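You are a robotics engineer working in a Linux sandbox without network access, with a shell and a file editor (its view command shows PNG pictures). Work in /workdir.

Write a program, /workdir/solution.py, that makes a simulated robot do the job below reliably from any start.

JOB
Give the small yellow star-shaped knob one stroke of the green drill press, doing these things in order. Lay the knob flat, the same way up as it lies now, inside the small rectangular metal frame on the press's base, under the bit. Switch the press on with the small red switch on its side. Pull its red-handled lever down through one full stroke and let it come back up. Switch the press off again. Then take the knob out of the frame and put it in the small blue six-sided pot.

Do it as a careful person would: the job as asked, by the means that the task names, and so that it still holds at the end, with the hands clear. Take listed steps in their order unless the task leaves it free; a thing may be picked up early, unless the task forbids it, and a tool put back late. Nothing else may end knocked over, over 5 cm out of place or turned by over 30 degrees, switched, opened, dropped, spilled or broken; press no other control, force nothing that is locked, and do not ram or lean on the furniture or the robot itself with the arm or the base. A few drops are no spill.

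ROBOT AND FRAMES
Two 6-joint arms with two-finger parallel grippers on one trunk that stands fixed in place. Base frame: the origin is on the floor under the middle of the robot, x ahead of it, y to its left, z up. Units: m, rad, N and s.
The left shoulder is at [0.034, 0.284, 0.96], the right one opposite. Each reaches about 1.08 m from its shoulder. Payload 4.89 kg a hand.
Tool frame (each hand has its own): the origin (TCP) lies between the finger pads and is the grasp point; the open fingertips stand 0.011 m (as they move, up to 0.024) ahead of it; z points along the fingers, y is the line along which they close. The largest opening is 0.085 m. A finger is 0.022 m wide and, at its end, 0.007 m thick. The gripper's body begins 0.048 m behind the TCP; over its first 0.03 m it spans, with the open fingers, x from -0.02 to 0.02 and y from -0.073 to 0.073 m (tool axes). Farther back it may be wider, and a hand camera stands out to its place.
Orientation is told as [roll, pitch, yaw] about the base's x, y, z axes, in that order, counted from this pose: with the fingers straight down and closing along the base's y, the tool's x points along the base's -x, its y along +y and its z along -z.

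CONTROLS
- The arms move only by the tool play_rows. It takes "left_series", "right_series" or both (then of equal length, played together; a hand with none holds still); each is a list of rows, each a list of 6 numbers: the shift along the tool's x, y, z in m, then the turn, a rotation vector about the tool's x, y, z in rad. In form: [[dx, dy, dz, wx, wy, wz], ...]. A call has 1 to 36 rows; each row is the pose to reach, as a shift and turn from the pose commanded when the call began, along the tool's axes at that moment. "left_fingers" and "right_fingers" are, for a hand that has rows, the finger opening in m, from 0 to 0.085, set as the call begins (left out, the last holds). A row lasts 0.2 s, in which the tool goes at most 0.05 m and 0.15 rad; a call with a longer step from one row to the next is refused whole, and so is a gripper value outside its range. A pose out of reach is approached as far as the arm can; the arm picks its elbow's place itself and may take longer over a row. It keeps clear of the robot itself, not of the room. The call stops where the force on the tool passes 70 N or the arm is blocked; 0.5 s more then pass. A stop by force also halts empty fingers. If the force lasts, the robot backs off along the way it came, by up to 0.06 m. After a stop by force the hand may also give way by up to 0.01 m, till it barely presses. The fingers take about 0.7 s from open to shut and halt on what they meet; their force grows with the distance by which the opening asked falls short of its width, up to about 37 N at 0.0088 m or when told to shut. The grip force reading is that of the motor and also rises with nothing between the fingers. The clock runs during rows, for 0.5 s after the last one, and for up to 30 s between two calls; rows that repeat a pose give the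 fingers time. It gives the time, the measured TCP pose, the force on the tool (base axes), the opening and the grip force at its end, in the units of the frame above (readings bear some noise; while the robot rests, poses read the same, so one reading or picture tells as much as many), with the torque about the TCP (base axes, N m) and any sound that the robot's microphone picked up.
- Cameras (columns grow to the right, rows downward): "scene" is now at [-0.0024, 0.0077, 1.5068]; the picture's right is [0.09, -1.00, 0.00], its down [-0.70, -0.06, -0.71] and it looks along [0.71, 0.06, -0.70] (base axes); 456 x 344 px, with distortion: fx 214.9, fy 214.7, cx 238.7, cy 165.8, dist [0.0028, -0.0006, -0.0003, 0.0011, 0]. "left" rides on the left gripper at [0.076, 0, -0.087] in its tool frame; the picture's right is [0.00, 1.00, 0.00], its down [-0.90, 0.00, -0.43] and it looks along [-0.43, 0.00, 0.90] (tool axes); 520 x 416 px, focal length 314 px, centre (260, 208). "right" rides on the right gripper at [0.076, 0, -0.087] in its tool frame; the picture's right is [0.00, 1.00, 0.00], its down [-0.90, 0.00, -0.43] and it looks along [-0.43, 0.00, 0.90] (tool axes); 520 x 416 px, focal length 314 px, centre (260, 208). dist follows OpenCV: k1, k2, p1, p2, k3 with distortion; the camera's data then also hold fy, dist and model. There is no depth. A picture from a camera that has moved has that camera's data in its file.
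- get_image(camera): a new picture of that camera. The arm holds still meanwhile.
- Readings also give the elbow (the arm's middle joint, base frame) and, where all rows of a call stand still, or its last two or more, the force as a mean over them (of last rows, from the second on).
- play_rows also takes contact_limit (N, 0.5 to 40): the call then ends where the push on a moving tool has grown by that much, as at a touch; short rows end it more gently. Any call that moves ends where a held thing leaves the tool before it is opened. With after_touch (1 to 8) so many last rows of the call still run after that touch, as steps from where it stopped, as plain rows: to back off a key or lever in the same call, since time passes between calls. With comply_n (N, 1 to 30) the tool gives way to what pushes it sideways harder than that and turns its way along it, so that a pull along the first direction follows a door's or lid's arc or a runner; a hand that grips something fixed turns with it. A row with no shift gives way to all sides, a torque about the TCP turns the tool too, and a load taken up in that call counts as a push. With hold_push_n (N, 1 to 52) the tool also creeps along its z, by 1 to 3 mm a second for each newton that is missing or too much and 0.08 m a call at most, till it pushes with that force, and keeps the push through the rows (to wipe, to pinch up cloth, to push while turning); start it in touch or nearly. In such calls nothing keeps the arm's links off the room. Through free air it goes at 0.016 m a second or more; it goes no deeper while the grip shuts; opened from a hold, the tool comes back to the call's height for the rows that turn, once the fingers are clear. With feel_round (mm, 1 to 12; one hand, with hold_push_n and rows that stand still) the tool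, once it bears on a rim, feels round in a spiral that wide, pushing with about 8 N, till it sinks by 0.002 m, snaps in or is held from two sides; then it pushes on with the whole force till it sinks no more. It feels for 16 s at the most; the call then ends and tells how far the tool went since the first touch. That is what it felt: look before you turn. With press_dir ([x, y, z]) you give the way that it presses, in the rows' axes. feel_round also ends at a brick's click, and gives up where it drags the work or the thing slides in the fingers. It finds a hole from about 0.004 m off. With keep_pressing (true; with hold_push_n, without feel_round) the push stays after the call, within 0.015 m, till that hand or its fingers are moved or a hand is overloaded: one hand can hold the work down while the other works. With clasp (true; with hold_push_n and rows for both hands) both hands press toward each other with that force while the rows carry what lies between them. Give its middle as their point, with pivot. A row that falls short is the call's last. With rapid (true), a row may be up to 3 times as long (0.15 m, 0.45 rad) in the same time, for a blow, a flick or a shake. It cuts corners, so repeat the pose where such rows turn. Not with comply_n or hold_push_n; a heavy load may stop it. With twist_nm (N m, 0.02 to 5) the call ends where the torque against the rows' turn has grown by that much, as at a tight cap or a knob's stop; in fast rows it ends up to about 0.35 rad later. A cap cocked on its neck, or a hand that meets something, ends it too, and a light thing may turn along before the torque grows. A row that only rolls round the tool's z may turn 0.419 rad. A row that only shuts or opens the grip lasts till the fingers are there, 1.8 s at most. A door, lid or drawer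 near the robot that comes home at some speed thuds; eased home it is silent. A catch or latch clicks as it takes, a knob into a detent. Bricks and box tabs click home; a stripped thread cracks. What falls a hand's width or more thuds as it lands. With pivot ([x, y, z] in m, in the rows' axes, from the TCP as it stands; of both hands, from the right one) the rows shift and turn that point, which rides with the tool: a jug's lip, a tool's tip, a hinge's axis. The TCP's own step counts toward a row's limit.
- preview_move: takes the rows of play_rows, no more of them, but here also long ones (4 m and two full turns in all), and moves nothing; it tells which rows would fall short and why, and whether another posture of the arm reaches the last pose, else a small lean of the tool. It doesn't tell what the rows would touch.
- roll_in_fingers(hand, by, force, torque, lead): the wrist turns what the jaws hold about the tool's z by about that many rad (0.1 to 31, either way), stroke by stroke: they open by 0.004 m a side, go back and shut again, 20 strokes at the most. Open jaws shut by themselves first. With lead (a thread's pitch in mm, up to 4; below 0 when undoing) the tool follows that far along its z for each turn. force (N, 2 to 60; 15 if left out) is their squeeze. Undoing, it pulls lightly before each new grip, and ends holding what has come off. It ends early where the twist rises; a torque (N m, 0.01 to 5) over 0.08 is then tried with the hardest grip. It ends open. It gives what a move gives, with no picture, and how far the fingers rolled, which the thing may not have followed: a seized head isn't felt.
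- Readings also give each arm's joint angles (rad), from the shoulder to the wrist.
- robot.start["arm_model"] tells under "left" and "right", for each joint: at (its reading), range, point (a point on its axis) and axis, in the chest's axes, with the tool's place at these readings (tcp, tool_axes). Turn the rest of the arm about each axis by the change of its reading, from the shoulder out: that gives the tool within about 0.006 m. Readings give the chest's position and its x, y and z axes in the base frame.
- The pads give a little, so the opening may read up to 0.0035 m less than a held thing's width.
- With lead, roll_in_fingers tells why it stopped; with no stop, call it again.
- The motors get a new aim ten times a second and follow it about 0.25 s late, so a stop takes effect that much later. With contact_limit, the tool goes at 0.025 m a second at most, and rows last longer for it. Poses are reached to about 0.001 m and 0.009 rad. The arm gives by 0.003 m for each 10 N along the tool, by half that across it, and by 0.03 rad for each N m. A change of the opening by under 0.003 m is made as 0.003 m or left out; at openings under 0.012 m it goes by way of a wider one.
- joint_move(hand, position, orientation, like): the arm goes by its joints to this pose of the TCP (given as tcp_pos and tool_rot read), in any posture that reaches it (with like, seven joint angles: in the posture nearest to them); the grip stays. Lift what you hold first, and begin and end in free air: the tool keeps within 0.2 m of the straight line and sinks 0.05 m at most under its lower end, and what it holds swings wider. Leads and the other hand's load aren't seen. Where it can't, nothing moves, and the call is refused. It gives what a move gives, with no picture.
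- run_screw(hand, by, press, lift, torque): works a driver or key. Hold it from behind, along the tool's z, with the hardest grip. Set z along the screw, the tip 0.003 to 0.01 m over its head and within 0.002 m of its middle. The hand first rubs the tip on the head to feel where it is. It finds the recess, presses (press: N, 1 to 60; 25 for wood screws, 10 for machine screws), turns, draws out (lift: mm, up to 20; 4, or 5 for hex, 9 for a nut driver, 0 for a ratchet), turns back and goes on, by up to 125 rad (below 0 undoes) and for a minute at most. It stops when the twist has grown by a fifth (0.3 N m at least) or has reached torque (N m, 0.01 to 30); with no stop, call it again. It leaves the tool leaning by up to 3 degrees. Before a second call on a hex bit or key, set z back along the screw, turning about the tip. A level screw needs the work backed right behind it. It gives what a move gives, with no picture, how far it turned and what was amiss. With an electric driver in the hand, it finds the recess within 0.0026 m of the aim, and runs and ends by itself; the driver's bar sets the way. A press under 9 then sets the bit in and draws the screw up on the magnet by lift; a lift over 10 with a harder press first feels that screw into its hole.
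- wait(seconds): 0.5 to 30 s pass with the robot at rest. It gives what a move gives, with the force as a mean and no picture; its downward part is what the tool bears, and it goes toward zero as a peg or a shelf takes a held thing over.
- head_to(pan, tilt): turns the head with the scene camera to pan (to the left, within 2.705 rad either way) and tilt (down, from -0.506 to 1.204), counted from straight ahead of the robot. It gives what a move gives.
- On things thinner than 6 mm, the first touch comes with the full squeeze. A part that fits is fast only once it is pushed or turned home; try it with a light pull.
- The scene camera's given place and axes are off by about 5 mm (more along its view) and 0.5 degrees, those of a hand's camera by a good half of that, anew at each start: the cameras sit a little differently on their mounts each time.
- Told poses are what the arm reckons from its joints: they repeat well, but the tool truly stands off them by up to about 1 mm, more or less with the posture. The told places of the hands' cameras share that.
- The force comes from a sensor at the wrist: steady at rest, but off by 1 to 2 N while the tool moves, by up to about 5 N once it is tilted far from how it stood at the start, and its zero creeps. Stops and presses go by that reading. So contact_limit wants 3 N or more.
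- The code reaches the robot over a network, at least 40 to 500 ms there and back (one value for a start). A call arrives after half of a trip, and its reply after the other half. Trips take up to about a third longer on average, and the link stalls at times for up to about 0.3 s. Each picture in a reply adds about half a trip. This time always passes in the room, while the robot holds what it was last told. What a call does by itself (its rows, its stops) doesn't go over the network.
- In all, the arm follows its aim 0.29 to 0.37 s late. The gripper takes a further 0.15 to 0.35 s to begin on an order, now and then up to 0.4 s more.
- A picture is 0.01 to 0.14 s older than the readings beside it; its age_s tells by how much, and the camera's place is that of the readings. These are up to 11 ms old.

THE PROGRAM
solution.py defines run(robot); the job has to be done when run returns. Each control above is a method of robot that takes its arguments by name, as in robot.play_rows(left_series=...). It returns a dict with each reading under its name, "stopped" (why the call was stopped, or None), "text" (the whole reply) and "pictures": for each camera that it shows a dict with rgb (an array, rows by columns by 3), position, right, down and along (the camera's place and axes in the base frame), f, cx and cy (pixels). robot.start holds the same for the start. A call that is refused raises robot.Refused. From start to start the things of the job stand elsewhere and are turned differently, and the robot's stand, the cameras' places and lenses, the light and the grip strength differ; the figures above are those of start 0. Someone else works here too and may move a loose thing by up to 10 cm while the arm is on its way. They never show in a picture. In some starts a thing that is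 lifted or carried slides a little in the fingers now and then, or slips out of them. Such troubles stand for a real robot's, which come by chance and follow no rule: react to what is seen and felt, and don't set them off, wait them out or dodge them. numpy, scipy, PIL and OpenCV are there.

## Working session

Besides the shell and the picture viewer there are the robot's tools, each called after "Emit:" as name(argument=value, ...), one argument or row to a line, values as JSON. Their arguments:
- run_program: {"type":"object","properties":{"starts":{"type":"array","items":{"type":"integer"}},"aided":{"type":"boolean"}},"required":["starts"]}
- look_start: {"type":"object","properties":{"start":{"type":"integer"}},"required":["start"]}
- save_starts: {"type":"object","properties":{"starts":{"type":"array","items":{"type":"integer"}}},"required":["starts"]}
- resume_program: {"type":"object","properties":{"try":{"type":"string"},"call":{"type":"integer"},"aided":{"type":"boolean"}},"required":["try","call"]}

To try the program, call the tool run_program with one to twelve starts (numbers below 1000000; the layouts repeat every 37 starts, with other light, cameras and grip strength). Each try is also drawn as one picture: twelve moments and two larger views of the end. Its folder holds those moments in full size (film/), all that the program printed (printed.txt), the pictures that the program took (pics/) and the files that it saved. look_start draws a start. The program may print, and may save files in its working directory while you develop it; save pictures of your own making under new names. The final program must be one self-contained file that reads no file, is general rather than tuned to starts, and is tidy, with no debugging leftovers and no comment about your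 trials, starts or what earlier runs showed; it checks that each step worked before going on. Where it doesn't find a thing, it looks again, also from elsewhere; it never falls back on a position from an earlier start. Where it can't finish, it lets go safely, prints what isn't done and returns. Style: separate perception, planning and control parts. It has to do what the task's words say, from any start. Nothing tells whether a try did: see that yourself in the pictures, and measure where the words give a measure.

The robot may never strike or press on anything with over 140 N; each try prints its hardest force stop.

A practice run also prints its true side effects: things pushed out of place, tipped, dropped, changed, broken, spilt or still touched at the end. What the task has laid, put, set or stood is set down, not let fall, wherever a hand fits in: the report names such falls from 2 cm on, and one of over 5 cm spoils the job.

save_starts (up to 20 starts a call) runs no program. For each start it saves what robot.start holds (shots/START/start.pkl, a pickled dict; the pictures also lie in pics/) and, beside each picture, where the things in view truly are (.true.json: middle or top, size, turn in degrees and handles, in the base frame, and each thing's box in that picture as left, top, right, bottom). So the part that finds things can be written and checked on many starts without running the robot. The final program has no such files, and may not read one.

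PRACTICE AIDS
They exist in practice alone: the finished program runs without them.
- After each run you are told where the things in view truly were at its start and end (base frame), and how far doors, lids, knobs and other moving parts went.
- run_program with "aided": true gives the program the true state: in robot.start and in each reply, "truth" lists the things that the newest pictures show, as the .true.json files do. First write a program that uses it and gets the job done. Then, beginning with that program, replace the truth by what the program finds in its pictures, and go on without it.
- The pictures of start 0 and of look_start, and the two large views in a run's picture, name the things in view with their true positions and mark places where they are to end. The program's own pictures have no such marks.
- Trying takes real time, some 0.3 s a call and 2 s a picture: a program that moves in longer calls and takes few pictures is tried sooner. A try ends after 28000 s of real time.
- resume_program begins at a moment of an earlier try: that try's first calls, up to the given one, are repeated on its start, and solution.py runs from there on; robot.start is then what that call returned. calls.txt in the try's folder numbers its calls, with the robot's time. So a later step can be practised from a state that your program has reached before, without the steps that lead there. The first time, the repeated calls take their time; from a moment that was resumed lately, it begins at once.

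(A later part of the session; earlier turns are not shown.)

```bash
cd /workdir; cat src/d_kin.py src/e_plan.py
```

```text
# =============================================================================
# Planning
# =============================================================================

JOINTS = [0, 1, 3, 4, 5, 6]


class Kinematics:
    """One arm, elbow up and wrist unflipped. The left arm is the right one's mirror image."""

    def __init__(self, start, side):
        model = start["arm_model"][side]
        points, axes = np.array(model["point"]), np.array(model["axis"])
        self.mirror = np.array([1.0, -1.0 if side == "left" else 1.0, 1.0])
        self.base = (points[0] + start["chest position"]) * self.mirror

        def link(a, b):
            return np.linalg.norm(np.cross(points[b] - points[a], axes[a]))

        self.upper_arm, self.forearm = link(1, 3), link(3, 4)
        self.wrist = abs((points[6] - points[5]) @ axes[5])
        self.sideways = abs((points[5] - points[0]) @ axes[1])
        self.tool = abs((np.array(model["tcp"]) - points[5]) @ axes[6])
        limits = np.array(model["range"])[JOINTS]
        self.low, self.high = limits[:, 0] + 0.08, limits[:, 1] - 0.08
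        self.low[2], self.low[4], self.high[4] = 0.35, 0.35, np.pi - 0.35

    def mirrored(self, rotations):
        return rotations * self.mirror * self.mirror[:, None]

    def chain(self, joints):
        """Shoulder, elbow, wrist points, the arm plane's normal and tool poses for rows of joints."""
        q = np.atleast_2d(joints).T
        swing = turn(Z, q[0])
        out, side = swing[:, :, 0], swing[:, :, 1]
        elbow = self.base + self.upper_arm * (np.sin(q[1])[:, None] * out + np.outer(np.cos(q[1]), Z))
        bend = q[1] + q[2]
        wrist1 = elbow + self.forearm * (np.sin(bend)[:, None] * out + np.outer(np.cos(bend), Z))
        pitch = swing @ turn(Y, bend - q[3])
        wrist2 = wrist1 + self.sideways * side
        wrist3 = wrist2 + self.wrist * pitch[:, :, 0]
        rotation = pitch @ turn(X, np.pi / 2 - q[4]) @ turn(Z, -q[5]) @ FINGERS_DOWN
        tools = np.tile(np.eye(4), (len(out), 1, 1))
        tools[:, :3, :3] = self.mirrored(rotation)
        tools[:, :3, 3] = (wrist3 + self.tool * rotation[:, :, 2]) * self.mirror
        shoulder = np.broadcast_to(self.base, elbow.shape)
        return [v * self.mirror for v in (shoulder, elbow, wrist1, wrist2, wrist3, side)] + [tools]

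    def tool_poses(self, joints):
        return self.chain(joints)[-1]

    def joints_for(self, poses, slack=0.0):
        """Joint angles for a stack of tool poses; NaN where there are none."""
        rotation = self.mirrored(poses[:, :3, :3])
        centre = poses[:, :3, 3] * self.mirror - self.tool * rotation[:, :, 2] - self.base
        radius = np.maximum(np.hypot(centre[:, 0], centre[:, 1]), self.sideways)
        q1 = np.arctan2(centre[:, 1], centre[:, 0]) - np.arcsin(self.sideways / radius)
        rest = turn(Z, -q1) @ rotation @ FINGERS_DOWN
        pitch = np.arctan2(rest[:, 0, 2], rest[:, 2, 2])
        q5 = np.pi / 2 + np.arcsin(np.clip(rest[:, 1, 2], -1, 1))
        q6 = np.arctan2(-rest[:, 1, 0], rest[:, 1, 1])
        out = np.sqrt(radius ** 2 - self.sideways ** 2) - self.wrist * np.cos(pitch)
        up = centre[:, 2] + self.wrist * np.sin(pitch)
        a, b = self.upper_arm, self.forearm
        q3 = np.arccos(np.clip((out ** 2 + up ** 2 - a ** 2 - b ** 2) / (2 * a * b), -1, 1))
        q2 = np.arctan2(out, up) - np.arctan2(b * np.sin(q3), a + b * np.cos(q3))
        middle = (self.low[3] + self.high[3]) / 2
        joints = np.stack([q1, q2, q3, wrap(q2 + q3 - pitch - middle) + middle, q5, q6], 1)
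        joints[(self.spare(joints) < -slack) | (radius < 1.5 * self.sideways)] = np.nan
        return joints

    def spare(self, joints):
        """How far each row of joint angles stays inside the limits."""
        return np.minimum(joints - self.low, self.high - joints).min(-1)



def spheres_along(start, end, count, radius):
    parts = np.linspace(0, 1, count)[None, :, None]
    centres = start[:, None] * (1 - parts) + end[:, None] * parts
    return np.concatenate([centres, np.full(centres.shape[:2] + (1,), radius)], -1)


class Body:
    """The spheres of one arm for rows of joint angles; the links' ones include a margin."""

    def __init__(self, kinematics, joints, hand):
        shoulder, elbow, wrist1, wrist2, wrist3, side, tools = kinematics.chain(joints)
        inner, along = 0.138 * side, tools[:, :3, 2]
        self.upper = np.hstack([
            spheres_along(shoulder + inner, elbow + inner, 7, 0.068),
            spheres_along(shoulder, shoulder - 0.1 * Z, 2, 0.07),
            spheres_along(elbow + 0.02 * side, elbow + 0.15 * side, 3, 0.068)])
        self.lower = np.hstack([
            spheres_along(0.85 * elbow + 0.15 * wrist1, wrist1, 7, 0.052),
            spheres_along(wrist1 - 0.018 * side, wrist2, 5, 0.05),
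            spheres_along(wrist2 + 0.12 * (wrist2 - wrist3), wrist3, 4, 0.05),
            spheres_along(wrist3 - 0.018 * along, wrist3 + 0.075 * along, 4, 0.05)])
        self.hand = placed(tools, hand)
        self.hand_hull = placed(tools, np.array([(0, 0, -0.015, 0.075), (0, 0, -0.09, 0.075),
                                                 (0.081, 0, -0.102, 0.029)]))

    def coarse(self):
        return np.hstack([self.upper, self.lower, self.hand_hull])


def sphere_gaps(first, second):
    """Least gap between two sets of spheres, for each row."""
    a, b = first[..., :3], second[..., :3]
    squares = (a ** 2).sum(-1)[:, :, None] + (b ** 2).sum(-1)[:, None] - 2 * a @ b.transpose(0, 2, 1)
    gaps = np.sqrt(np.maximum(squares, 0)) - first[:, :, None, 3] - second[:, None, :, 3]
    return gaps.min((1, 2))


def shape_gaps(shape, spheres):
    """Least gap between a shape and a set of spheres, for each row."""
    return (shape.distance(spheres[..., :3]) - spheres[..., 3]).min(-1)


class Workspace:
    """What the arms must keep off: the press, the loose things, the room round them, the robot."""

    ROOMY = 0.06
    TRUNK = [Box((-0.13, -0.57, 0.0), (0.185, 0.57, 0.8)),
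             Cylinder((-0.045, 0, 0.8), (-0.045, 0, 1.45), 0.035),
             Box((-0.14, -0.09, 1.42), (0.05, 0.09, 1.64))]
    SURROUNDINGS = {
        "bench": Box((-0.19, -3.0, -0.8), (0.6, 0.25, -PLATE_THICKNESS)),
        "back of the bench": Box((0.23, -3.0, -0.1), (0.6, 0.25, 0.06)),
        "machines to the right": Box((-0.06, -3.0, -0.1), (0.6, -0.308, 0.09)),
        "tall parts to the right": Box((0.03, -3.0, -0.1), (0.6, -0.32, 0.2)),
        "shelves to the left": Box((0.18, 0.32, -0.8), (0.6, 3.0, 0.27)),
        "wall": Wall((0.47, 0, 0), -X),
        "roof slope": Wall((0.5, 0, 0.4), (-0.615, 0, -0.789)),
    }
    PRESS_PARTS = dict(PRESS_GREEN, **PRESS_METAL, rod=ROD, handle=HANDLE,
                       switch=Box(SWITCH_OFF - SWITCH_HALF - SWITCH_TRAVEL * X, SWITCH_OFF + SWITCH_HALF))
    PRESS_HULL = Box((-0.17, -0.07, -PLATE_THICKNESS), (0.13, 0.07, 0.37))

    def __init__(self, press, doubt):
        self.press, self.doubt = press, doubt
        self.places = {}

    def shapes(self):
        feet = {thing: to_inner(self.press, place[:3, 3]) for thing, place in self.places.items()}
        loose = {thing.NAME: Cylinder(foot, foot + thing.HEIGHT * Z, thing.RADIUS) for thing, foot in feet.items()}
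        return {**self.SURROUNDINGS, **loose}

    def gaps(self, spheres, ignore=()):
        """Gap between each sphere and the nearest thing, at most ROOMY."""
        points, radii = to_inner(self.press, spheres[..., :3]), spheres[..., 3]
        nearest = np.min([shape.distance(points) for name, shape in self.shapes().items() if name not in ignore], 0)
        close = self.PRESS_HULL.distance(points) < radii + self.ROOMY
        near_press = points[close]
        parts = [shape.distance(near_press) for name, shape in self.PRESS_PARTS.items() if name not in ignore]
        nearest[close] = np.minimum(nearest[close], np.min(parts, 0))
        return np.minimum(nearest - radii, self.ROOMY) - self.doubt

    def clearance(self, body, ignore=(), other=None):
        """Least gaps round the hand and round the arm, for each row; only the hand may ignore things."""
        outer = np.hstack([body.lower, body.hand_hull])
        arm = [self.gaps(np.hstack([body.upper, body.lower])).min(1),
               *(shape_gaps(shape, outer) for shape in self.TRUNK),
               *(shape_gaps(shape, body.upper) for shape in self.TRUNK[1:]),
               sphere_gaps(outer[:, 7:], body.upper[:, :9]),
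               sphere_gaps(body.hand_hull, body.lower[:, :7]) + 0.01]
        if other is not None:
            arm.append(sphere_gaps(body.coarse(), other.coarse()) - 0.02)
        return np.array([self.gaps(body.hand, ignore).min(1), np.min(arm, 0)])


def shortfall(value, wanted):
    return np.clip(1 - value / wanted, 0, 1) ** 2


class Planner:
    """Rates poses and finds paths for one arm, clear of the workspace and of the other arm."""

    MARGIN = 0.02
    WEIGHTS = np.array([0.7, 0.7, 0.5, 0.3, 0.3, 0.12])
    BOWS = sorted(itertools.product((0, -0.05, -0.12, -0.22), (0, -0.08, 0.08), (0, 0.04, 0.1, 0.2)),
                  key=np.linalg.norm)

    def __init__(self, kinematics, workspace):
        self.kinematics, self.workspace = kinematics, workspace
        self.other = None
        self.random = np.random.default_rng(0)

    def clearance(self, joints, hand, ignore=()):
        return self.workspace.clearance(Body(self.kinematics, joints, hand), ignore, self.other)

    def costs(self, pose_lists, hand, ignore=(), need=0.002, wanted=0.015):
        """How tight each list of poses is; infinite if it is out of reach or a gap is under the need."""
        poses = np.array(pose_lists)
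        joints = self.kinematics.joints_for(poses.reshape(-1, 4, 4)).reshape(*poses.shape[:2], 6)
        usable = np.abs(np.diff(joints, axis=1, prepend=joints[:, :1])).max((1, 2)) < 0.9
        costs = np.full(len(poses), np.inf)
        if usable.any():
            gaps = self.clearance(joints[usable].reshape(-1, 6), hand, ignore)
            hand_gap, arm_gap = gaps.reshape(2, usable.sum(), -1).min(2)
            spare = self.kinematics.spare(joints[usable]).min(1)
            tightness = 3 * shortfall(hand_gap, wanted) + 4 * shortfall(arm_gap, 0.035) + 2 * shortfall(spare, 0.3)
            costs[usable] = np.where((hand_gap > need) & (arm_gap > 0.003), tightness, np.inf)
        return costs

    def passable(self, poses, hand, ignore=(), need=0.001):
        """Whether the straight lines through poses are free."""
        return np.isfinite(self.costs([interpolate(poses, 0.006, 0.06)], hand, ignore, need)[0])

    def effort(self, first, second):
        return np.linalg.norm((first - second) * self.WEIGHTS, axis=-1)

    def line(self, first, second):
        count = int(self.effort(first, second) / 0.012) + 2
        return np.linspace(first, second, count)

    def transit(self, start, goal, hand):
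        """Tool poses along a free way from joint angles to a tool pose, or None."""
        ends = np.array([start, self.kinematics.joints_for(goal[None], 0.03)[0]])
        if np.isnan(ends).any():
            return None
        at_ends = self.clearance(ends, hand).min(0) - 0.002

        def free(joints):
            reached = self.kinematics.joints_for(self.kinematics.tool_poses(joints), 0.04)
            eased = at_ends + 0.1 * self.effort(joints[:, None], ends)
            enough = self.clearance(joints, hand).min(0) >= np.minimum(self.MARGIN, eased.min(1))
            return enough & (np.abs(reached - joints).max(1) < 0.01)

        way = self.bowed(ends, free)
        if way is None:
            way = self.roundabout(ends, free)
        return None if way is None else [*self.kinematics.tool_poses(way[1:-1]), goal]

    def bowed(self, ends, free):
        """Joint angles along the straight line between the ends, or along the least bow that is free."""
        straight = interpolate(self.kinematics.tool_poses(ends), 0.012, 0.06)
        swell = np.sin(np.linspace(0, np.pi, len(straight)))
        for bow in self.BOWS if len(straight) > 6 else self.BOWS[:1]:
            poses = straight.copy()
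            poses[:, :3, 3] += np.outer(swell, self.workspace.press[:3, :3] @ bow)
            way = self.kinematics.joints_for(poses, 0.04)
            if np.abs(np.diff(way, axis=0)).max() < 0.15 and free(way[::5]).all() and free(way).all():
                return way
        return None

    def roundabout(self, ends, free):
        """Joint angles along a way of straight lines in joint space."""
        def joined(first, second):
            return free(self.line(first, second)).all()

        corners = list(ends) if joined(*ends) else self.search(*ends, free)
        if corners is None:
            return None
        for _ in range(60):
            corners = self.shortened(corners, joined)
        return np.vstack([self.line(a, b) for a, b in zip(corners[:-1], corners[1:])])

    def search(self, start, goal, free):
        """Grow a tree from each end until the two meet."""
        low = np.maximum(np.minimum(start, goal) - 0.7, self.kinematics.low)
        high = np.minimum(np.maximum(start, goal) + 0.7, self.kinematics.high)

        def grow(tree, target, reach):
            branch = min(tree, key=lambda b: self.effort(b[-1], target))
            way = self.line(branch[-1], target)[:reach]
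            good = int(np.argmin(np.r_[free(way), False]))
            if good > 2 or good == len(way):
                tree.append(branch + [way[good - 1]])
                return tree[-1]
            return branch

        trees = [[start]], [[goal]]
        for attempt in range(500):
            tip = grow(trees[attempt % 2], self.random.uniform(low, high), 20)
            met = grow(trees[1 - attempt % 2], tip[-1], None)
            if np.allclose(met[-1], tip[-1]):
                return (met + tip[-2::-1]) if attempt % 2 else (tip + met[-2::-1])
        return None

    def shortened(self, corners, joined):
        """Try to cut across between two random places of a path."""
        if len(corners) < 3:
            return corners
        i, j = np.sort(self.random.choice(len(corners) - 1, 2, replace=False))
        if joined(corners[i], corners[j + 1]):
            return corners[:i + 1] + corners[j + 1:]
        a, b = (corners[k] + self.random.random() * (corners[k + 1] - corners[k]) for k in (i, j))
        return corners[:i + 1] + [a, b] + corners[j + 1:] if joined(a, b) else corners
```

```bash
cd /workdir; cat src/f_moves.py
```

```text
# ---- Manoeuvres -------------------------------------------------------------

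Plan = collections.namedtuple("Plan", "cost poses")
NO_PLAN = Plan(np.inf, None)

VIEW_GAP, WIDE_GAP, NARROW_GAP, HUB_GAP = 0.05, 0.04, 0.03, 2 * Knob.HUB_RADIUS
POT_GAP, SWITCH_GAP, LEVER_GAP = 0.021, 0.017, 0.034
GRIP_HEIGHT = Knob.STAR_HEIGHT + 0.0025
HOVER_HEIGHT, HOP_HEIGHT = 0.025, FRAME_WALL + 0.004
SEAT_X, LANDING_X = -0.0116, -0.0065
FREE_STROKE = rad(54)
OPEN_BENCH = (-0.05, -0.16)

# A look is a camera's distance, its slant from straight down and its bearing to the press in degrees (None: any).
SURVEY_LOOKS = [(0.26, 40, 0), (0.22, 35, -55), (0.18, 42, 0), (0.22, 35, 55),
                (0.25, 30, 25), (0.25, 30, -25), (0.2, 50, 0)]
CLOSE_LOOKS = {Knob: [(0.195, 20, None), (0.19, 32, 60), (0.19, 32, -60), (0.2, 42, 0)],
               Pot: [(0.22, 10, None), (0.22, 12, 60), (0.22, 12, -60), (0.26, 20, 0)]}
SEAT_LOOKS = [(0.18, 30, 60), (0.18, 30, -60), (0.18, 35, 0)]


def ranked(costs, pose_lists, count=4):
    """The cheapest few as plans."""
    return [Plan(costs[i], pose_lists[i]) for i in np.argsort(costs)[:count] if np.isfinite(costs[i])]


def best_of(plans):
    return ranked([plan.cost for plan in plans], [plan.poses for plan in plans])


def cheapest(plans):
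    return min(plans, key=lambda plan: plan.cost, default=NO_PLAN)


def backed(tool, distance):
    return tool @ pose(-distance * Z)


def leaning(azimuth, tilt):
    """Tool axes with the fingers pointing down and toward the azimuth, the camera underneath."""
    return turn(Z, azimuth) @ turn(Y, -tilt) @ FINGERS_DOWN


def askew_to(press, tool):
    """How far the hand is turned from facing the press's front."""
    return abs(heading(inverse(press) @ tool @ pose(rotation=FINGERS_DOWN)))


def parking(planner, side):
    """Poses with the whole arm at the robot's side, out of the other arm's way."""
    sign = 1 if side == "left" else -1
    options = np.array(list(itertools.product(np.arange(0.05, 0.5, 0.1), (0.5, 0.6, 0.7, 0.8), (0.95, 1.05, 1.15))))
    tools = np.array([pose((x, sign * y, z), leaning(sign * rad(45), 0.0)) for x, y, z in options])
    hand = hand_spheres(VIEW_GAP)
    spheres = Body(planner.kinematics, np.nan_to_num(planner.kinematics.joints_for(tools)), hand).coarse()
    inward = (spheres[..., 3] - sign * spheres[..., 1]).max(1)
    costs = planner.costs(tools[:, None], hand, need=0.02, wanted=0.04)
    return ranked(costs + 8 * inward + options @ (1, -0.5, -0.5), tools[:, None])


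def viewing(target, distance, azimuth, slant, roll):
    """The pose of a camera that looks at a target along an azimuth, slanted from straight down."""
    rotation = leaning(azimuth, slant) @ turn(Z, np.pi / 2 + roll)
    return pose(target - distance * rotation[:, 2], rotation)


def viewpoints(planner, joints, held, target, look):
    """Tool poses with an open sight of a target, close to a given look, the best first."""
    workspace = planner.workspace
    distance, slant, azimuth = look
    wish = np.array([distance, rad(azimuth or 0), rad(slant), 0])
    options = np.array(list(itertools.product((distance, 1.25 * distance), rad(np.arange(-120, 121, 15)),
                                              rad(slant + np.array([-12, 0, 12, 24])), rad([-45, 0, 45]))))
    cameras = np.array([viewing(target, far, heading(workspace.press) + bearing, lean, roll)
                        for far, bearing, lean, roll in options])
    past_the_knob = pose(rotation=turn(X, 0.0 if held is None else rad(-19)))
    tools = cameras @ past_the_knob @ inverse(CAMERA_MOUNT)
    liking = np.abs(options - wish) @ (5, 0.1 if azimuth is None else 2, 2, 0.3)
    liking += planner.effort(planner.kinematics.joints_for(tools), joints)
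    sight = spheres_along(target - 0.03 * cameras[:, :3, 2], cameras[:, :3, 3], 12, -workspace.doubt)
    targets = [thing.NAME for thing, place in workspace.places.items() if apart(place, pose(target)) < thing.RADIUS]
    hidden = shortfall(workspace.gaps(sight, ("bench", "plate", "bit", "knob", *targets)).min(1), 0.025)
    hand = hand_spheres(VIEW_GAP if held is None else HUB_GAP, held)
    return ranked(planner.costs(tools[:, None], hand, need=0.012, wanted=0.03) + liking + 8 * hidden, tools[:, None])


def hub_grip(foot, azimuth, tilt):
    """The tool pose that holds an upright knob by its hub, the fingers' lowest corners just over the star."""
    rotation = leaning(azimuth, tilt)
    behind = FINGER_HALF_WIDTH * max(0, 1 - tilt / rad(40)) * turn(Z, azimuth)[:, 0]
    return pose(foot + GRIP_HEIGHT * Z - behind - rotation @ (FINGER_HALF_WIDTH, 0, fingertip(HUB_GAP)), rotation)


def in_frame(press, knob):
    return (np.abs(to_inner(press, knob[:3, 3])[:2]) < FRAME_INSIDE).all()


def under_chuck(press, knob):
    return np.linalg.norm(to_inner(press, knob[:3, 3])[:2]) < 0.05


def way_down(press, knob, grip):
    """Hover, hop and grip poses for taking or leaving the knob: from above, or level under the chuck."""
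    back = unit(grip[:3, 2] * (-1, -1, 0) + 1e-9 * X) * (0.045 if under_chuck(press, knob) else 0.015)
    rise = press[2, 3] + HOVER_HEIGHT - min(knob[2, 3], press[2, 3])
    return [shifted(grip, back + rise * Z), shifted(grip, HOP_HEIGHT * Z - 0.03 * back), grip]


def pick_gap(press, knob):
    return NARROW_GAP if under_chuck(press, knob) else WIDE_GAP


def seating_way(press, held, angle):
    """Hover, hop, seat and landing poses of the tool that lay a held knob in the frame at a heading.

    The seat is against the frame's front wall: there the bit passes the hub and the lever has its full stroke.
    """
    seat = press @ level_pose(SEAT_X, 0, 0, angle)
    way = way_down(press, seat, seat @ inverse(held))
    return [*way, shifted(way[-1], (LANDING_X - SEAT_X) * press[:3, 0])]


def seatings(planner, held):
    """Ways to lay a held knob in the frame, the best first."""
    press = planner.workspace.press
    facing = heading(inverse(held) @ pose(rotation=FINGERS_DOWN))
    bearings = rad(np.arange(-60, 61, 10))
    ways = [seating_way(press, held, bearing - facing) for bearing in bearings]
    return ranked(planner.costs(ways, hand_spheres(NARROW_GAP), ("knob",), wanted=0.008) + np.abs(bearings), ways)


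def picks(planner, knob, tilts):
    """Ways to take the knob from any side with one of the tilts, the best first."""
    press = planner.workspace.press
    options = np.array(list(itertools.product(rad(np.arange(-180, 180, 10)), tilts)))
    ways = [way_down(press, knob, hub_grip(knob[:3, 3], heading(press) + bearing, tilt)) for bearing, tilt in options]
    costs = planner.costs(ways, hand_spheres(pick_gap(press, knob)), ("knob",), wanted=0.012)
    return ranked(costs + np.abs(options) @ (0.2, 1), ways)


def picks_for_frame(planner, knob):
    """Ways to take the knob, the best first; their cost includes laying it in the frame as it is then held."""
    plans = []
    for tilt in rad([42, 46, 50, 55]):
        laying = cheapest(seatings(planner, inverse(hub_grip(np.zeros(3), 0.0, tilt))))
        plans += [Plan(plan.cost - tilt + laying.cost, plan.poses) for plan in picks(planner, knob, [tilt])]
    return best_of(plans)


def set_downs(planner, held):
    """Ways to lay a held knob on an open part of the bench, as level as the hand allows, the best first."""
    press = planner.workspace.press
    hang = np.arctan2(-held[0, 2], -held[2, 2])
    slope = turn(held[1, :3], hang - np.clip(hang, rad(-45), rad(50)))
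    resting = pose(-(Knob.rim() @ slope.T)[:, 2].min() * Z, slope)
    spots = itertools.product((-0.13, -0.08, -0.03, 0.02), (-0.2, -0.16, -0.12, 0.12, 0.16), [-PLATE_THICKNESS])
    options = np.array([(*spot, angle) for spot in spots for angle in rad(np.arange(-180, 180, 30))])
    knobs = [press @ level_pose(*option) for option in options]
    ways = [way_down(press, knob, knob @ resting @ inverse(held)) for knob in knobs]
    around = np.array([(*to_outer(knob, 0.02 * Z), Knob.RADIUS) for knob in knobs])
    crowded = shortfall(planner.workspace.gaps(around, ("bench", "knob")), 0.05)
    askew = np.array([askew_to(press, way[0]) for way in ways])
    far = np.hypot(*(options[:, :2] - OPEN_BENCH).T)
    costs = planner.costs(ways, hand_spheres(WIDE_GAP), ("knob",), wanted=0.012)
    return ranked(costs + 8 * crowded + 0.3 * askew + 3 * far, ways)


def pot_way(pot, held, azimuth, tilt, ahead):
    """Hover and end poses of the tool that put a held knob on the pot's floor."""
    turned = leaning(azimuth, tilt) @ held[:3, :3]
    lowest = (Knob.rim() @ turned.T)[:, 2].min()
    star = pot[:3, 3] + ahead * turn(Z, azimuth)[:, 0] + (Pot.FLOOR - lowest) * Z
    end = pose(star - Knob.STAR_HEIGHT / 2 * turned[:, 2] * (1, 1, 0), turned) @ inverse(held)
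    return [shifted(end, (Pot.HEIGHT - Pot.FLOOR + 0.015) * Z), end]


def pottings(planner, joints, pot, held):
    """Ways to put a held knob in the pot, the best first."""
    options = itertools.product(rad(np.arange(-180, 180, 15)), rad([15, 20, 24, 28]), (-0.0015, 0))
    ways = np.array([pot_way(pot, held, *option) for option in options])
    spheres = placed(inverse(pot) @ ways[:, 1], hand_spheres(POT_GAP, held))
    room = (Pot.wall_distance(spheres[..., :3]) - spheres[..., 3]).min(1)
    slopes = np.arccos(np.clip((ways[:, 1] @ held)[:, 2, 2], -1, 1))
    effort = np.nan_to_num(planner.effort(planner.kinematics.joints_for(ways[:, 0]), joints))
    costs = planner.costs(ways, hand_spheres(POT_GAP), ("knob", "pot"))
    return ranked(costs + 500 * np.maximum(0.003 - room, 0) + 2 * slopes ** 2 + effort, ways)


def picks_for_pot(planner, knob, pot):
    """Ways to take the knob, the best first; their cost includes putting it in the pot."""
    taking = picks(planner, knob, rad([30, 34, 38, 42, 48]))
    if not taking:
        return []
    grip = taking[0].poses[-1]
    putting = cheapest(pottings(planner, planner.kinematics.joints_for(grip[None])[0], pot, inverse(grip) @ knob))
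    return [Plan(plan.cost + putting.cost, plan.poses) for plan in taking]


def switch_ways(planner):
    """Standoff and straddle poses at the middle of the switch's travel, the best first."""
    press = planner.workspace.press
    ways, liking = [], []
    for swing, tilt, flip in itertools.product(rad([0, -12, 12, -24, 24]), rad(np.arange(30, 91, 10)), (0, np.pi)):
        rotation = leaning(swing - np.pi / 2, tilt)
        corner = SWITCH_OFF + (-SWITCH_TRAVEL / 2, -0.0035 + 0.012 * abs(np.sin(swing)),
                               0.008 * (np.sin(tilt) - np.cos(tilt)))
        middle = press @ pose(corner - rotation @ (-FINGER_HALF_WIDTH, 0, fingertip(SWITCH_GAP)),
                              rotation @ turn(Z, flip))
        ways.append([backed(middle, 0.05), middle,
                     *(shifted(middle, sign * 0.022 * press[:3, 0]) for sign in (-1, 1))])
        liking.append(3 * abs(swing) + 0.5 * abs(tilt - rad(65)))
    return ranked(planner.costs(ways, hand_spheres(SWITCH_GAP), ("switch",), 0.001, 0.003) + liking, ways)


class LeverPath:
    """Tool poses that cage the handle through the stroke; swing is about the lever, lean toward its pivot."""

    ANGLES = np.linspace(0, LEVER_STROKE + rad(7), 11)
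    SWINGS, LEANS = rad(np.arange(-45, 61, 15)), rad(np.arange(-45, 91, 15))
    FROM_THE_SIDE = np.array([[0, 1, 0], [0, 0, 1], [1, 0, 0]])
    GRIP_RADIUS = 0.195

    def __init__(self, press, flip, stances):
        self.press, self.flip, self.stances = press, flip, np.array(stances)

    @classmethod
    def on_lever(cls, angle, swing, lean, flip):
        rotation = turn(Z, swing) @ turn(X, -lean) @ cls.FROM_THE_SIDE @ turn(Z, flip)
        depth = 0.008 + 0.008 * min(1.0, angle / LEVER_STROKE)
        return backed(pose(cls.GRIP_RADIUS * Z, rotation), fingertip(LEVER_GAP) - depth)

    def at(self, angle):
        swing, lean = (np.interp(angle, self.ANGLES, column) for column in self.stances.T)
        return self.press @ lever_frame(angle) @ self.on_lever(angle, swing, lean, self.flip)

    def between(self, first, last):
        return [self.at(angle) for angle in np.linspace(first, last, 41)[1:]]

    def __getitem__(self, index):
        """The standoff and the caging pose at the lever's rest."""
        return (backed(self.at(0.0), 0.06), self.at(0.0))[index]

    def angle_of(self, tool):
        angles = np.linspace(0, self.ANGLES[-1], 171)
        return min(angles, key=lambda angle: np.linalg.norm(self.at(angle)[:3, 3] - tool[:3, 3]))

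    @classmethod
    def best(cls, planner, flip):
        """The cheapest sequence of stances, stage by stage."""
        press, hand = planner.workspace.press, hand_spheres(LEVER_GAP)
        stances = np.array(list(itertools.product(cls.SWINGS, cls.LEANS)))
        change = np.abs(stances[:, None] - stances)
        steps = np.where(change.max(-1) < rad(16), 2 * (change ** 2).sum(-1) + 0.3 * change.sum(-1), np.inf)
        liking = 0.4 * stances[:, 0] ** 2 + 0.2 * (stances[:, 1] - rad(30)) ** 2
        totals, choices, previous = None, [], None
        for angle in cls.ANGLES:
            local = np.array([cls.on_lever(angle, *stance, flip) for stance in stances])
            at_rest = placed(lever_frame(0.0) @ local, hand)
            fits = np.minimum(shape_gaps(ROD, at_rest) - 0.006, shape_gaps(HANDLE, at_rest)) > 0.001
            tools = press @ lever_frame(angle) @ local
            joints = planner.kinematics.joints_for(tools)
            costs = np.where(fits, planner.costs(tools[:, None], hand, ("handle", "rod"), 0.003, 0.012), np.inf)
            if totals is None:
                totals = planner.costs(backed(tools, 0.06)[:, None], hand, need=0.01, wanted=0.025)
            else:
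                smooth = np.abs(joints[:, None] - previous).max(-1) < 0.6
                through = np.where(smooth, steps + totals, np.inf)
                choices.append(through.argmin(1))
                totals = through.min(1)
            totals, previous = totals + costs + liking, joints
        chain = [totals.argmin()]
        for choice in reversed(choices):
            chain.insert(0, choice[chain[0]])
        path = cls(press, flip, stances[chain])
        way = [path[0], path[1], *path.between(0.0, cls.ANGLES[-1])]
        if not np.isfinite(totals.min()) or not planner.passable(way, hand, ("handle", "rod")):
            return NO_PLAN
        return Plan(totals.min(), path)


def lever_ways(planner):
    """Paths through the stroke, with the hand's camera on either side, the best first."""
    return best_of([LeverPath.best(planner, flip) for flip in (0, np.pi)])
```

```bash
cd /workdir; cat src/g_control.py
```

```text
# =============================================================================
# Control
# =============================================================================

SIDES = ("right", "left")
ROWS_PER_CALL = 36
POSE_SCATTER = (0.0017, 0.01)
BRISK, STEADY, SLOW, CAREFUL, CREEP = (0.045, 0.135), (0.02, 0.08), (0.006, 0.04), (0.003, 0.04), (0.001, 0.02)


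def paced(path, pace):
    """Rows along a path of close poses, with a soft start and end; a pace is a row's shift and turn."""
    shifts = np.linalg.norm(np.diff(path[:, :3, 3], axis=0), axis=1)
    turns = Rotation.from_matrix(path[:-1, :3, :3].transpose(0, 2, 1) @ path[1:, :3, :3]).magnitude()
    length = np.r_[0, np.cumsum(np.maximum(shifts / pace[0], turns / pace[1]) + 1e-9)]
    count = int(np.ceil(length[-1] + 1.0))
    speeds = np.minimum(1.0, 0.5 * np.minimum(np.arange(1, count + 1), np.arange(count, 0, -1)))
    rows = []
    for reached in np.cumsum(speeds) / speeds.sum() * length[-1]:
        index = min(np.searchsorted(length, reached, "right") - 1, len(path) - 2)
        part = (reached - length[index]) / (length[index + 1] - length[index])
        rows.append(path[index] @ nudge(part * offset(path[index], path[index + 1])))
    return rows


def stopped_at(rows, tool):
    """The pose commanded after a stop: on the rows' line, unless the tool stands turned away from that."""
    path = interpolate(rows, 0.0002, 0.002)
    nearest = path[np.linalg.norm(path[:, :3, 3] - tool[:3, 3], axis=1).argmin()]
    return nearest if np.linalg.norm(offset(nearest, tool)[3:]) < POSE_SCATTER[1] else tool


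class Arm:
    """Moves one arm along given poses. It keeps its latest readings and its aim, the pose last commanded."""

    def __init__(self, robot, side):
        self.robot, self.side = robot, side
        self.kinematics = Kinematics(robot.start, side)
        self.held = self.lost_at = None
        self.read(robot.start)
        self.aim = self.pose

    def read(self, reply):
        def value(name):
            return np.array(reply[f"{self.side}_{name}"], float)

        rotation = Rotation.from_euler("xyz", value("tool_rot")).as_matrix() @ FINGERS_DOWN
        self.pose = pose(value("tcp_pos"), rotation)
        self.joints = value("joint angles")[JOINTS]
        self.force = value("contact_force")
        self.gap = float(value("finger_gap"))
        self.stopped = reply["stopped"]
        debug_reply(self, reply)

    def body(self):
        return Body(self.kinematics, self.joints, hand_spheres(self.gap, self.held))

    def play(self, rows, fingers=None, **options):
        """Play poses as rows. False if the robot stopped on the way."""
        for first in range(0, len(rows), ROWS_PER_CALL):
            part = rows[first:first + ROWS_PER_CALL]
            order = {f"{self.side}_series": [offset(self.aim, row).tolist() for row in part]}
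            if fingers is not None:
                order[f"{self.side}_fingers"] = float(fingers)
            try:
                self.read(self.robot.play_rows(**order, **options))
            except self.robot.Refused as refusal:
                raise Setback(f"a move was refused ({refusal})") from refusal
            debug_aim(self, part[-1])
            self.aim = stopped_at([self.aim, *part], self.pose) if self.stopped else part[-1]
            if self.held is not None and self.gap < HUB_GAP - 0.005:
                self.held, self.lost_at = None, self.pose @ self.held
                raise Setback("the knob slipped out of the fingers")
            if self.stopped:
                return False
        return True

    def follow(self, path, pace=BRISK, fingers=None, **options):
        """Run along a path of close poses without a halt."""
        rows = paced(np.array([self.aim, *path]), pace)
        return self.play(rows + rows[-1:], fingers, **options)

    def go(self, *goals, pace=STEADY, fingers=None, **options):
        """Go to each of the goals in turn, in straight lines."""
        rows = [row for pair in zip([self.aim, *goals], goals) for row in paced(np.array(pair), pace)]
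        return self.play(rows + rows[-1:], fingers, **options)

    def settle(self):
        """In free air: make up for what the commanded pose has drifted from the aim. False if that is a lot."""
        goal, error = self.aim, offset(self.aim, self.pose)
        drift, turned = np.linalg.norm(error[:3]), np.linalg.norm(error[3:]) > POSE_SCATTER[1]
        if turned or drift > POSE_SCATTER[0]:
            self.aim = self.pose if turned else self.aim @ pose(error[:3])
            return drift < 0.02 and self.go(goal, pace=SLOW, contact_limit=8)
        return True

    def shift(self, shift, pace=SLOW, **options):
        return self.go(shifted(self.aim, shift), pace=pace, **options)

    def touch(self, shift, force=4, pace=CREEP):
        """Shift till the hand meets something. False if it met nothing."""
        return not self.shift(shift, pace, contact_limit=force)

    def set_fingers(self, gap):
        self.held = None
        self.play([self.aim] * 5, gap)

    @contextlib.contextmanager
    def leaving_by(self, *way_out):
        """For work in a tight place: whatever happens there, the hand comes out by these poses."""
        try:
            yield
        finally:
            self.go(*way_out)


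class Rig:
    """Both arms, their cameras and the map that they move in. One arm works while the other is parked."""

    def __init__(self, robot, press):
        self.robot = robot
        self.workspace = Workspace(press, doubt=0.02)
        self.survey = Survey(press)
        self.arms = {side: Arm(robot, side) for side in SIDES}
        self.planners = {side: Planner(self.arms[side].kinematics, self.workspace) for side in SIDES}
        self.parks = {side: cheapest(parking(self.planners[side], side)).poses for side in SIDES}
        self.surveyed = set()
        self.latest = None
        for side, other in (SIDES, SIDES[::-1]):
            if self.parks[other] is None:
                raise Unfinished(f"there is no room for the {other} arm to stand by")
            kinematics = self.arms[other].kinematics
            self.planners[side].other = Body(kinematics, kinematics.joints_for(np.array(self.parks[other])),
                                             hand_spheres(VIEW_GAP))

    @property
    def press(self):
        return self.workspace.press

    def other(self, arm):
        return self.arms[SIDES[1 - SIDES.index(arm.side)]]

    def choose(self, plans_for, penalty=lambda side: 0.0):
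        """The arm with the best of the plans that a function gives for a planner, and its plans."""
        plans = {side: plans_for(self.planners[side]) for side in SIDES}
        side = min(SIDES, key=lambda side: cheapest(plans[side]).cost + penalty(side))
        return self.arms[side], plans[side]

    def park(self, arm):
        if np.linalg.norm(offset(arm.aim, self.parks[arm.side][0])) > 0.02:
            planner = self.planners[arm.side]
            parked, planner.other = planner.other, self.other(arm).body()
            try:
                self.move(arm, [Plan(0.0, self.parks[arm.side])], VIEW_GAP)
            finally:
                planner.other = parked

    def travel(self, arm, plans, gap=None):
        """Bring an arm to the first pose of one of the plans, the other arm out of its way; gives that plan's poses."""
        self.park(self.other(arm))
        return self.move(arm, plans, gap)

    def move(self, arm, plans, gap):
        arm.settle()
        gap = gap if arm.held is None else None
        hand = hand_spheres(max(gap or 0, arm.gap), arm.held)
        for plan in plans:
            way = self.planners[arm.side].transit(arm.joints, plan.poses[0], hand)
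            if way is not None:
                if not (arm.follow(way, BRISK if arm.held is None else STEADY, gap) and arm.settle()):
                    raise Setback(f"the {arm.side} arm was held up on its way")
                return plan.poses
        debug_fail(self, arm, plans, hand)
        raise Setback(f"there is no free way for the {arm.side} arm")

    def picture(self, arm):
        picture = self.robot.get_image(camera=arm.side)["pictures"][arm.side]
        self.latest = self.survey.place(View(picture, arm.side, arm.pose, arm.gap))
        return self.latest

    def scene(self):
        return View(self.robot.get_image(camera="scene")["pictures"]["scene"])

    def look_at(self, arm, target, look):
        """Bring a hand's camera to a good place and take a picture of a target; None if there is no such place."""
        plans = viewpoints(self.planners[arm.side], arm.joints, arm.held, target, look)
        if not plans:
            return None
        self.travel(arm, plans, VIEW_GAP)
        return self.picture(arm)

    def calibrate(self, arm):
        """Measure the press's pose and the mount of an arm's camera, once for each arm."""
        if arm.side in self.surveyed:
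            return
        good = 0
        for look in SURVEY_LOOKS:
            view = self.look_at(arm, to_outer(self.press, -0.015 * X), look)
            if view is None:
                continue
            if not self.survey.views:
                self.survey.press = PressFinder(view).refine(self.press)[1]
            if self.survey.add(view):
                good += 1
                self.workspace.press, self.workspace.doubt = self.survey.press, 0.0 if good > 1 else 0.005
            debug_survey(self, arm)
            if good == 4:
                break
        if good < 3:
            raise Setback("the frame on the press's base wasn't seen well enough")
        self.surveyed.add(arm.side)
```

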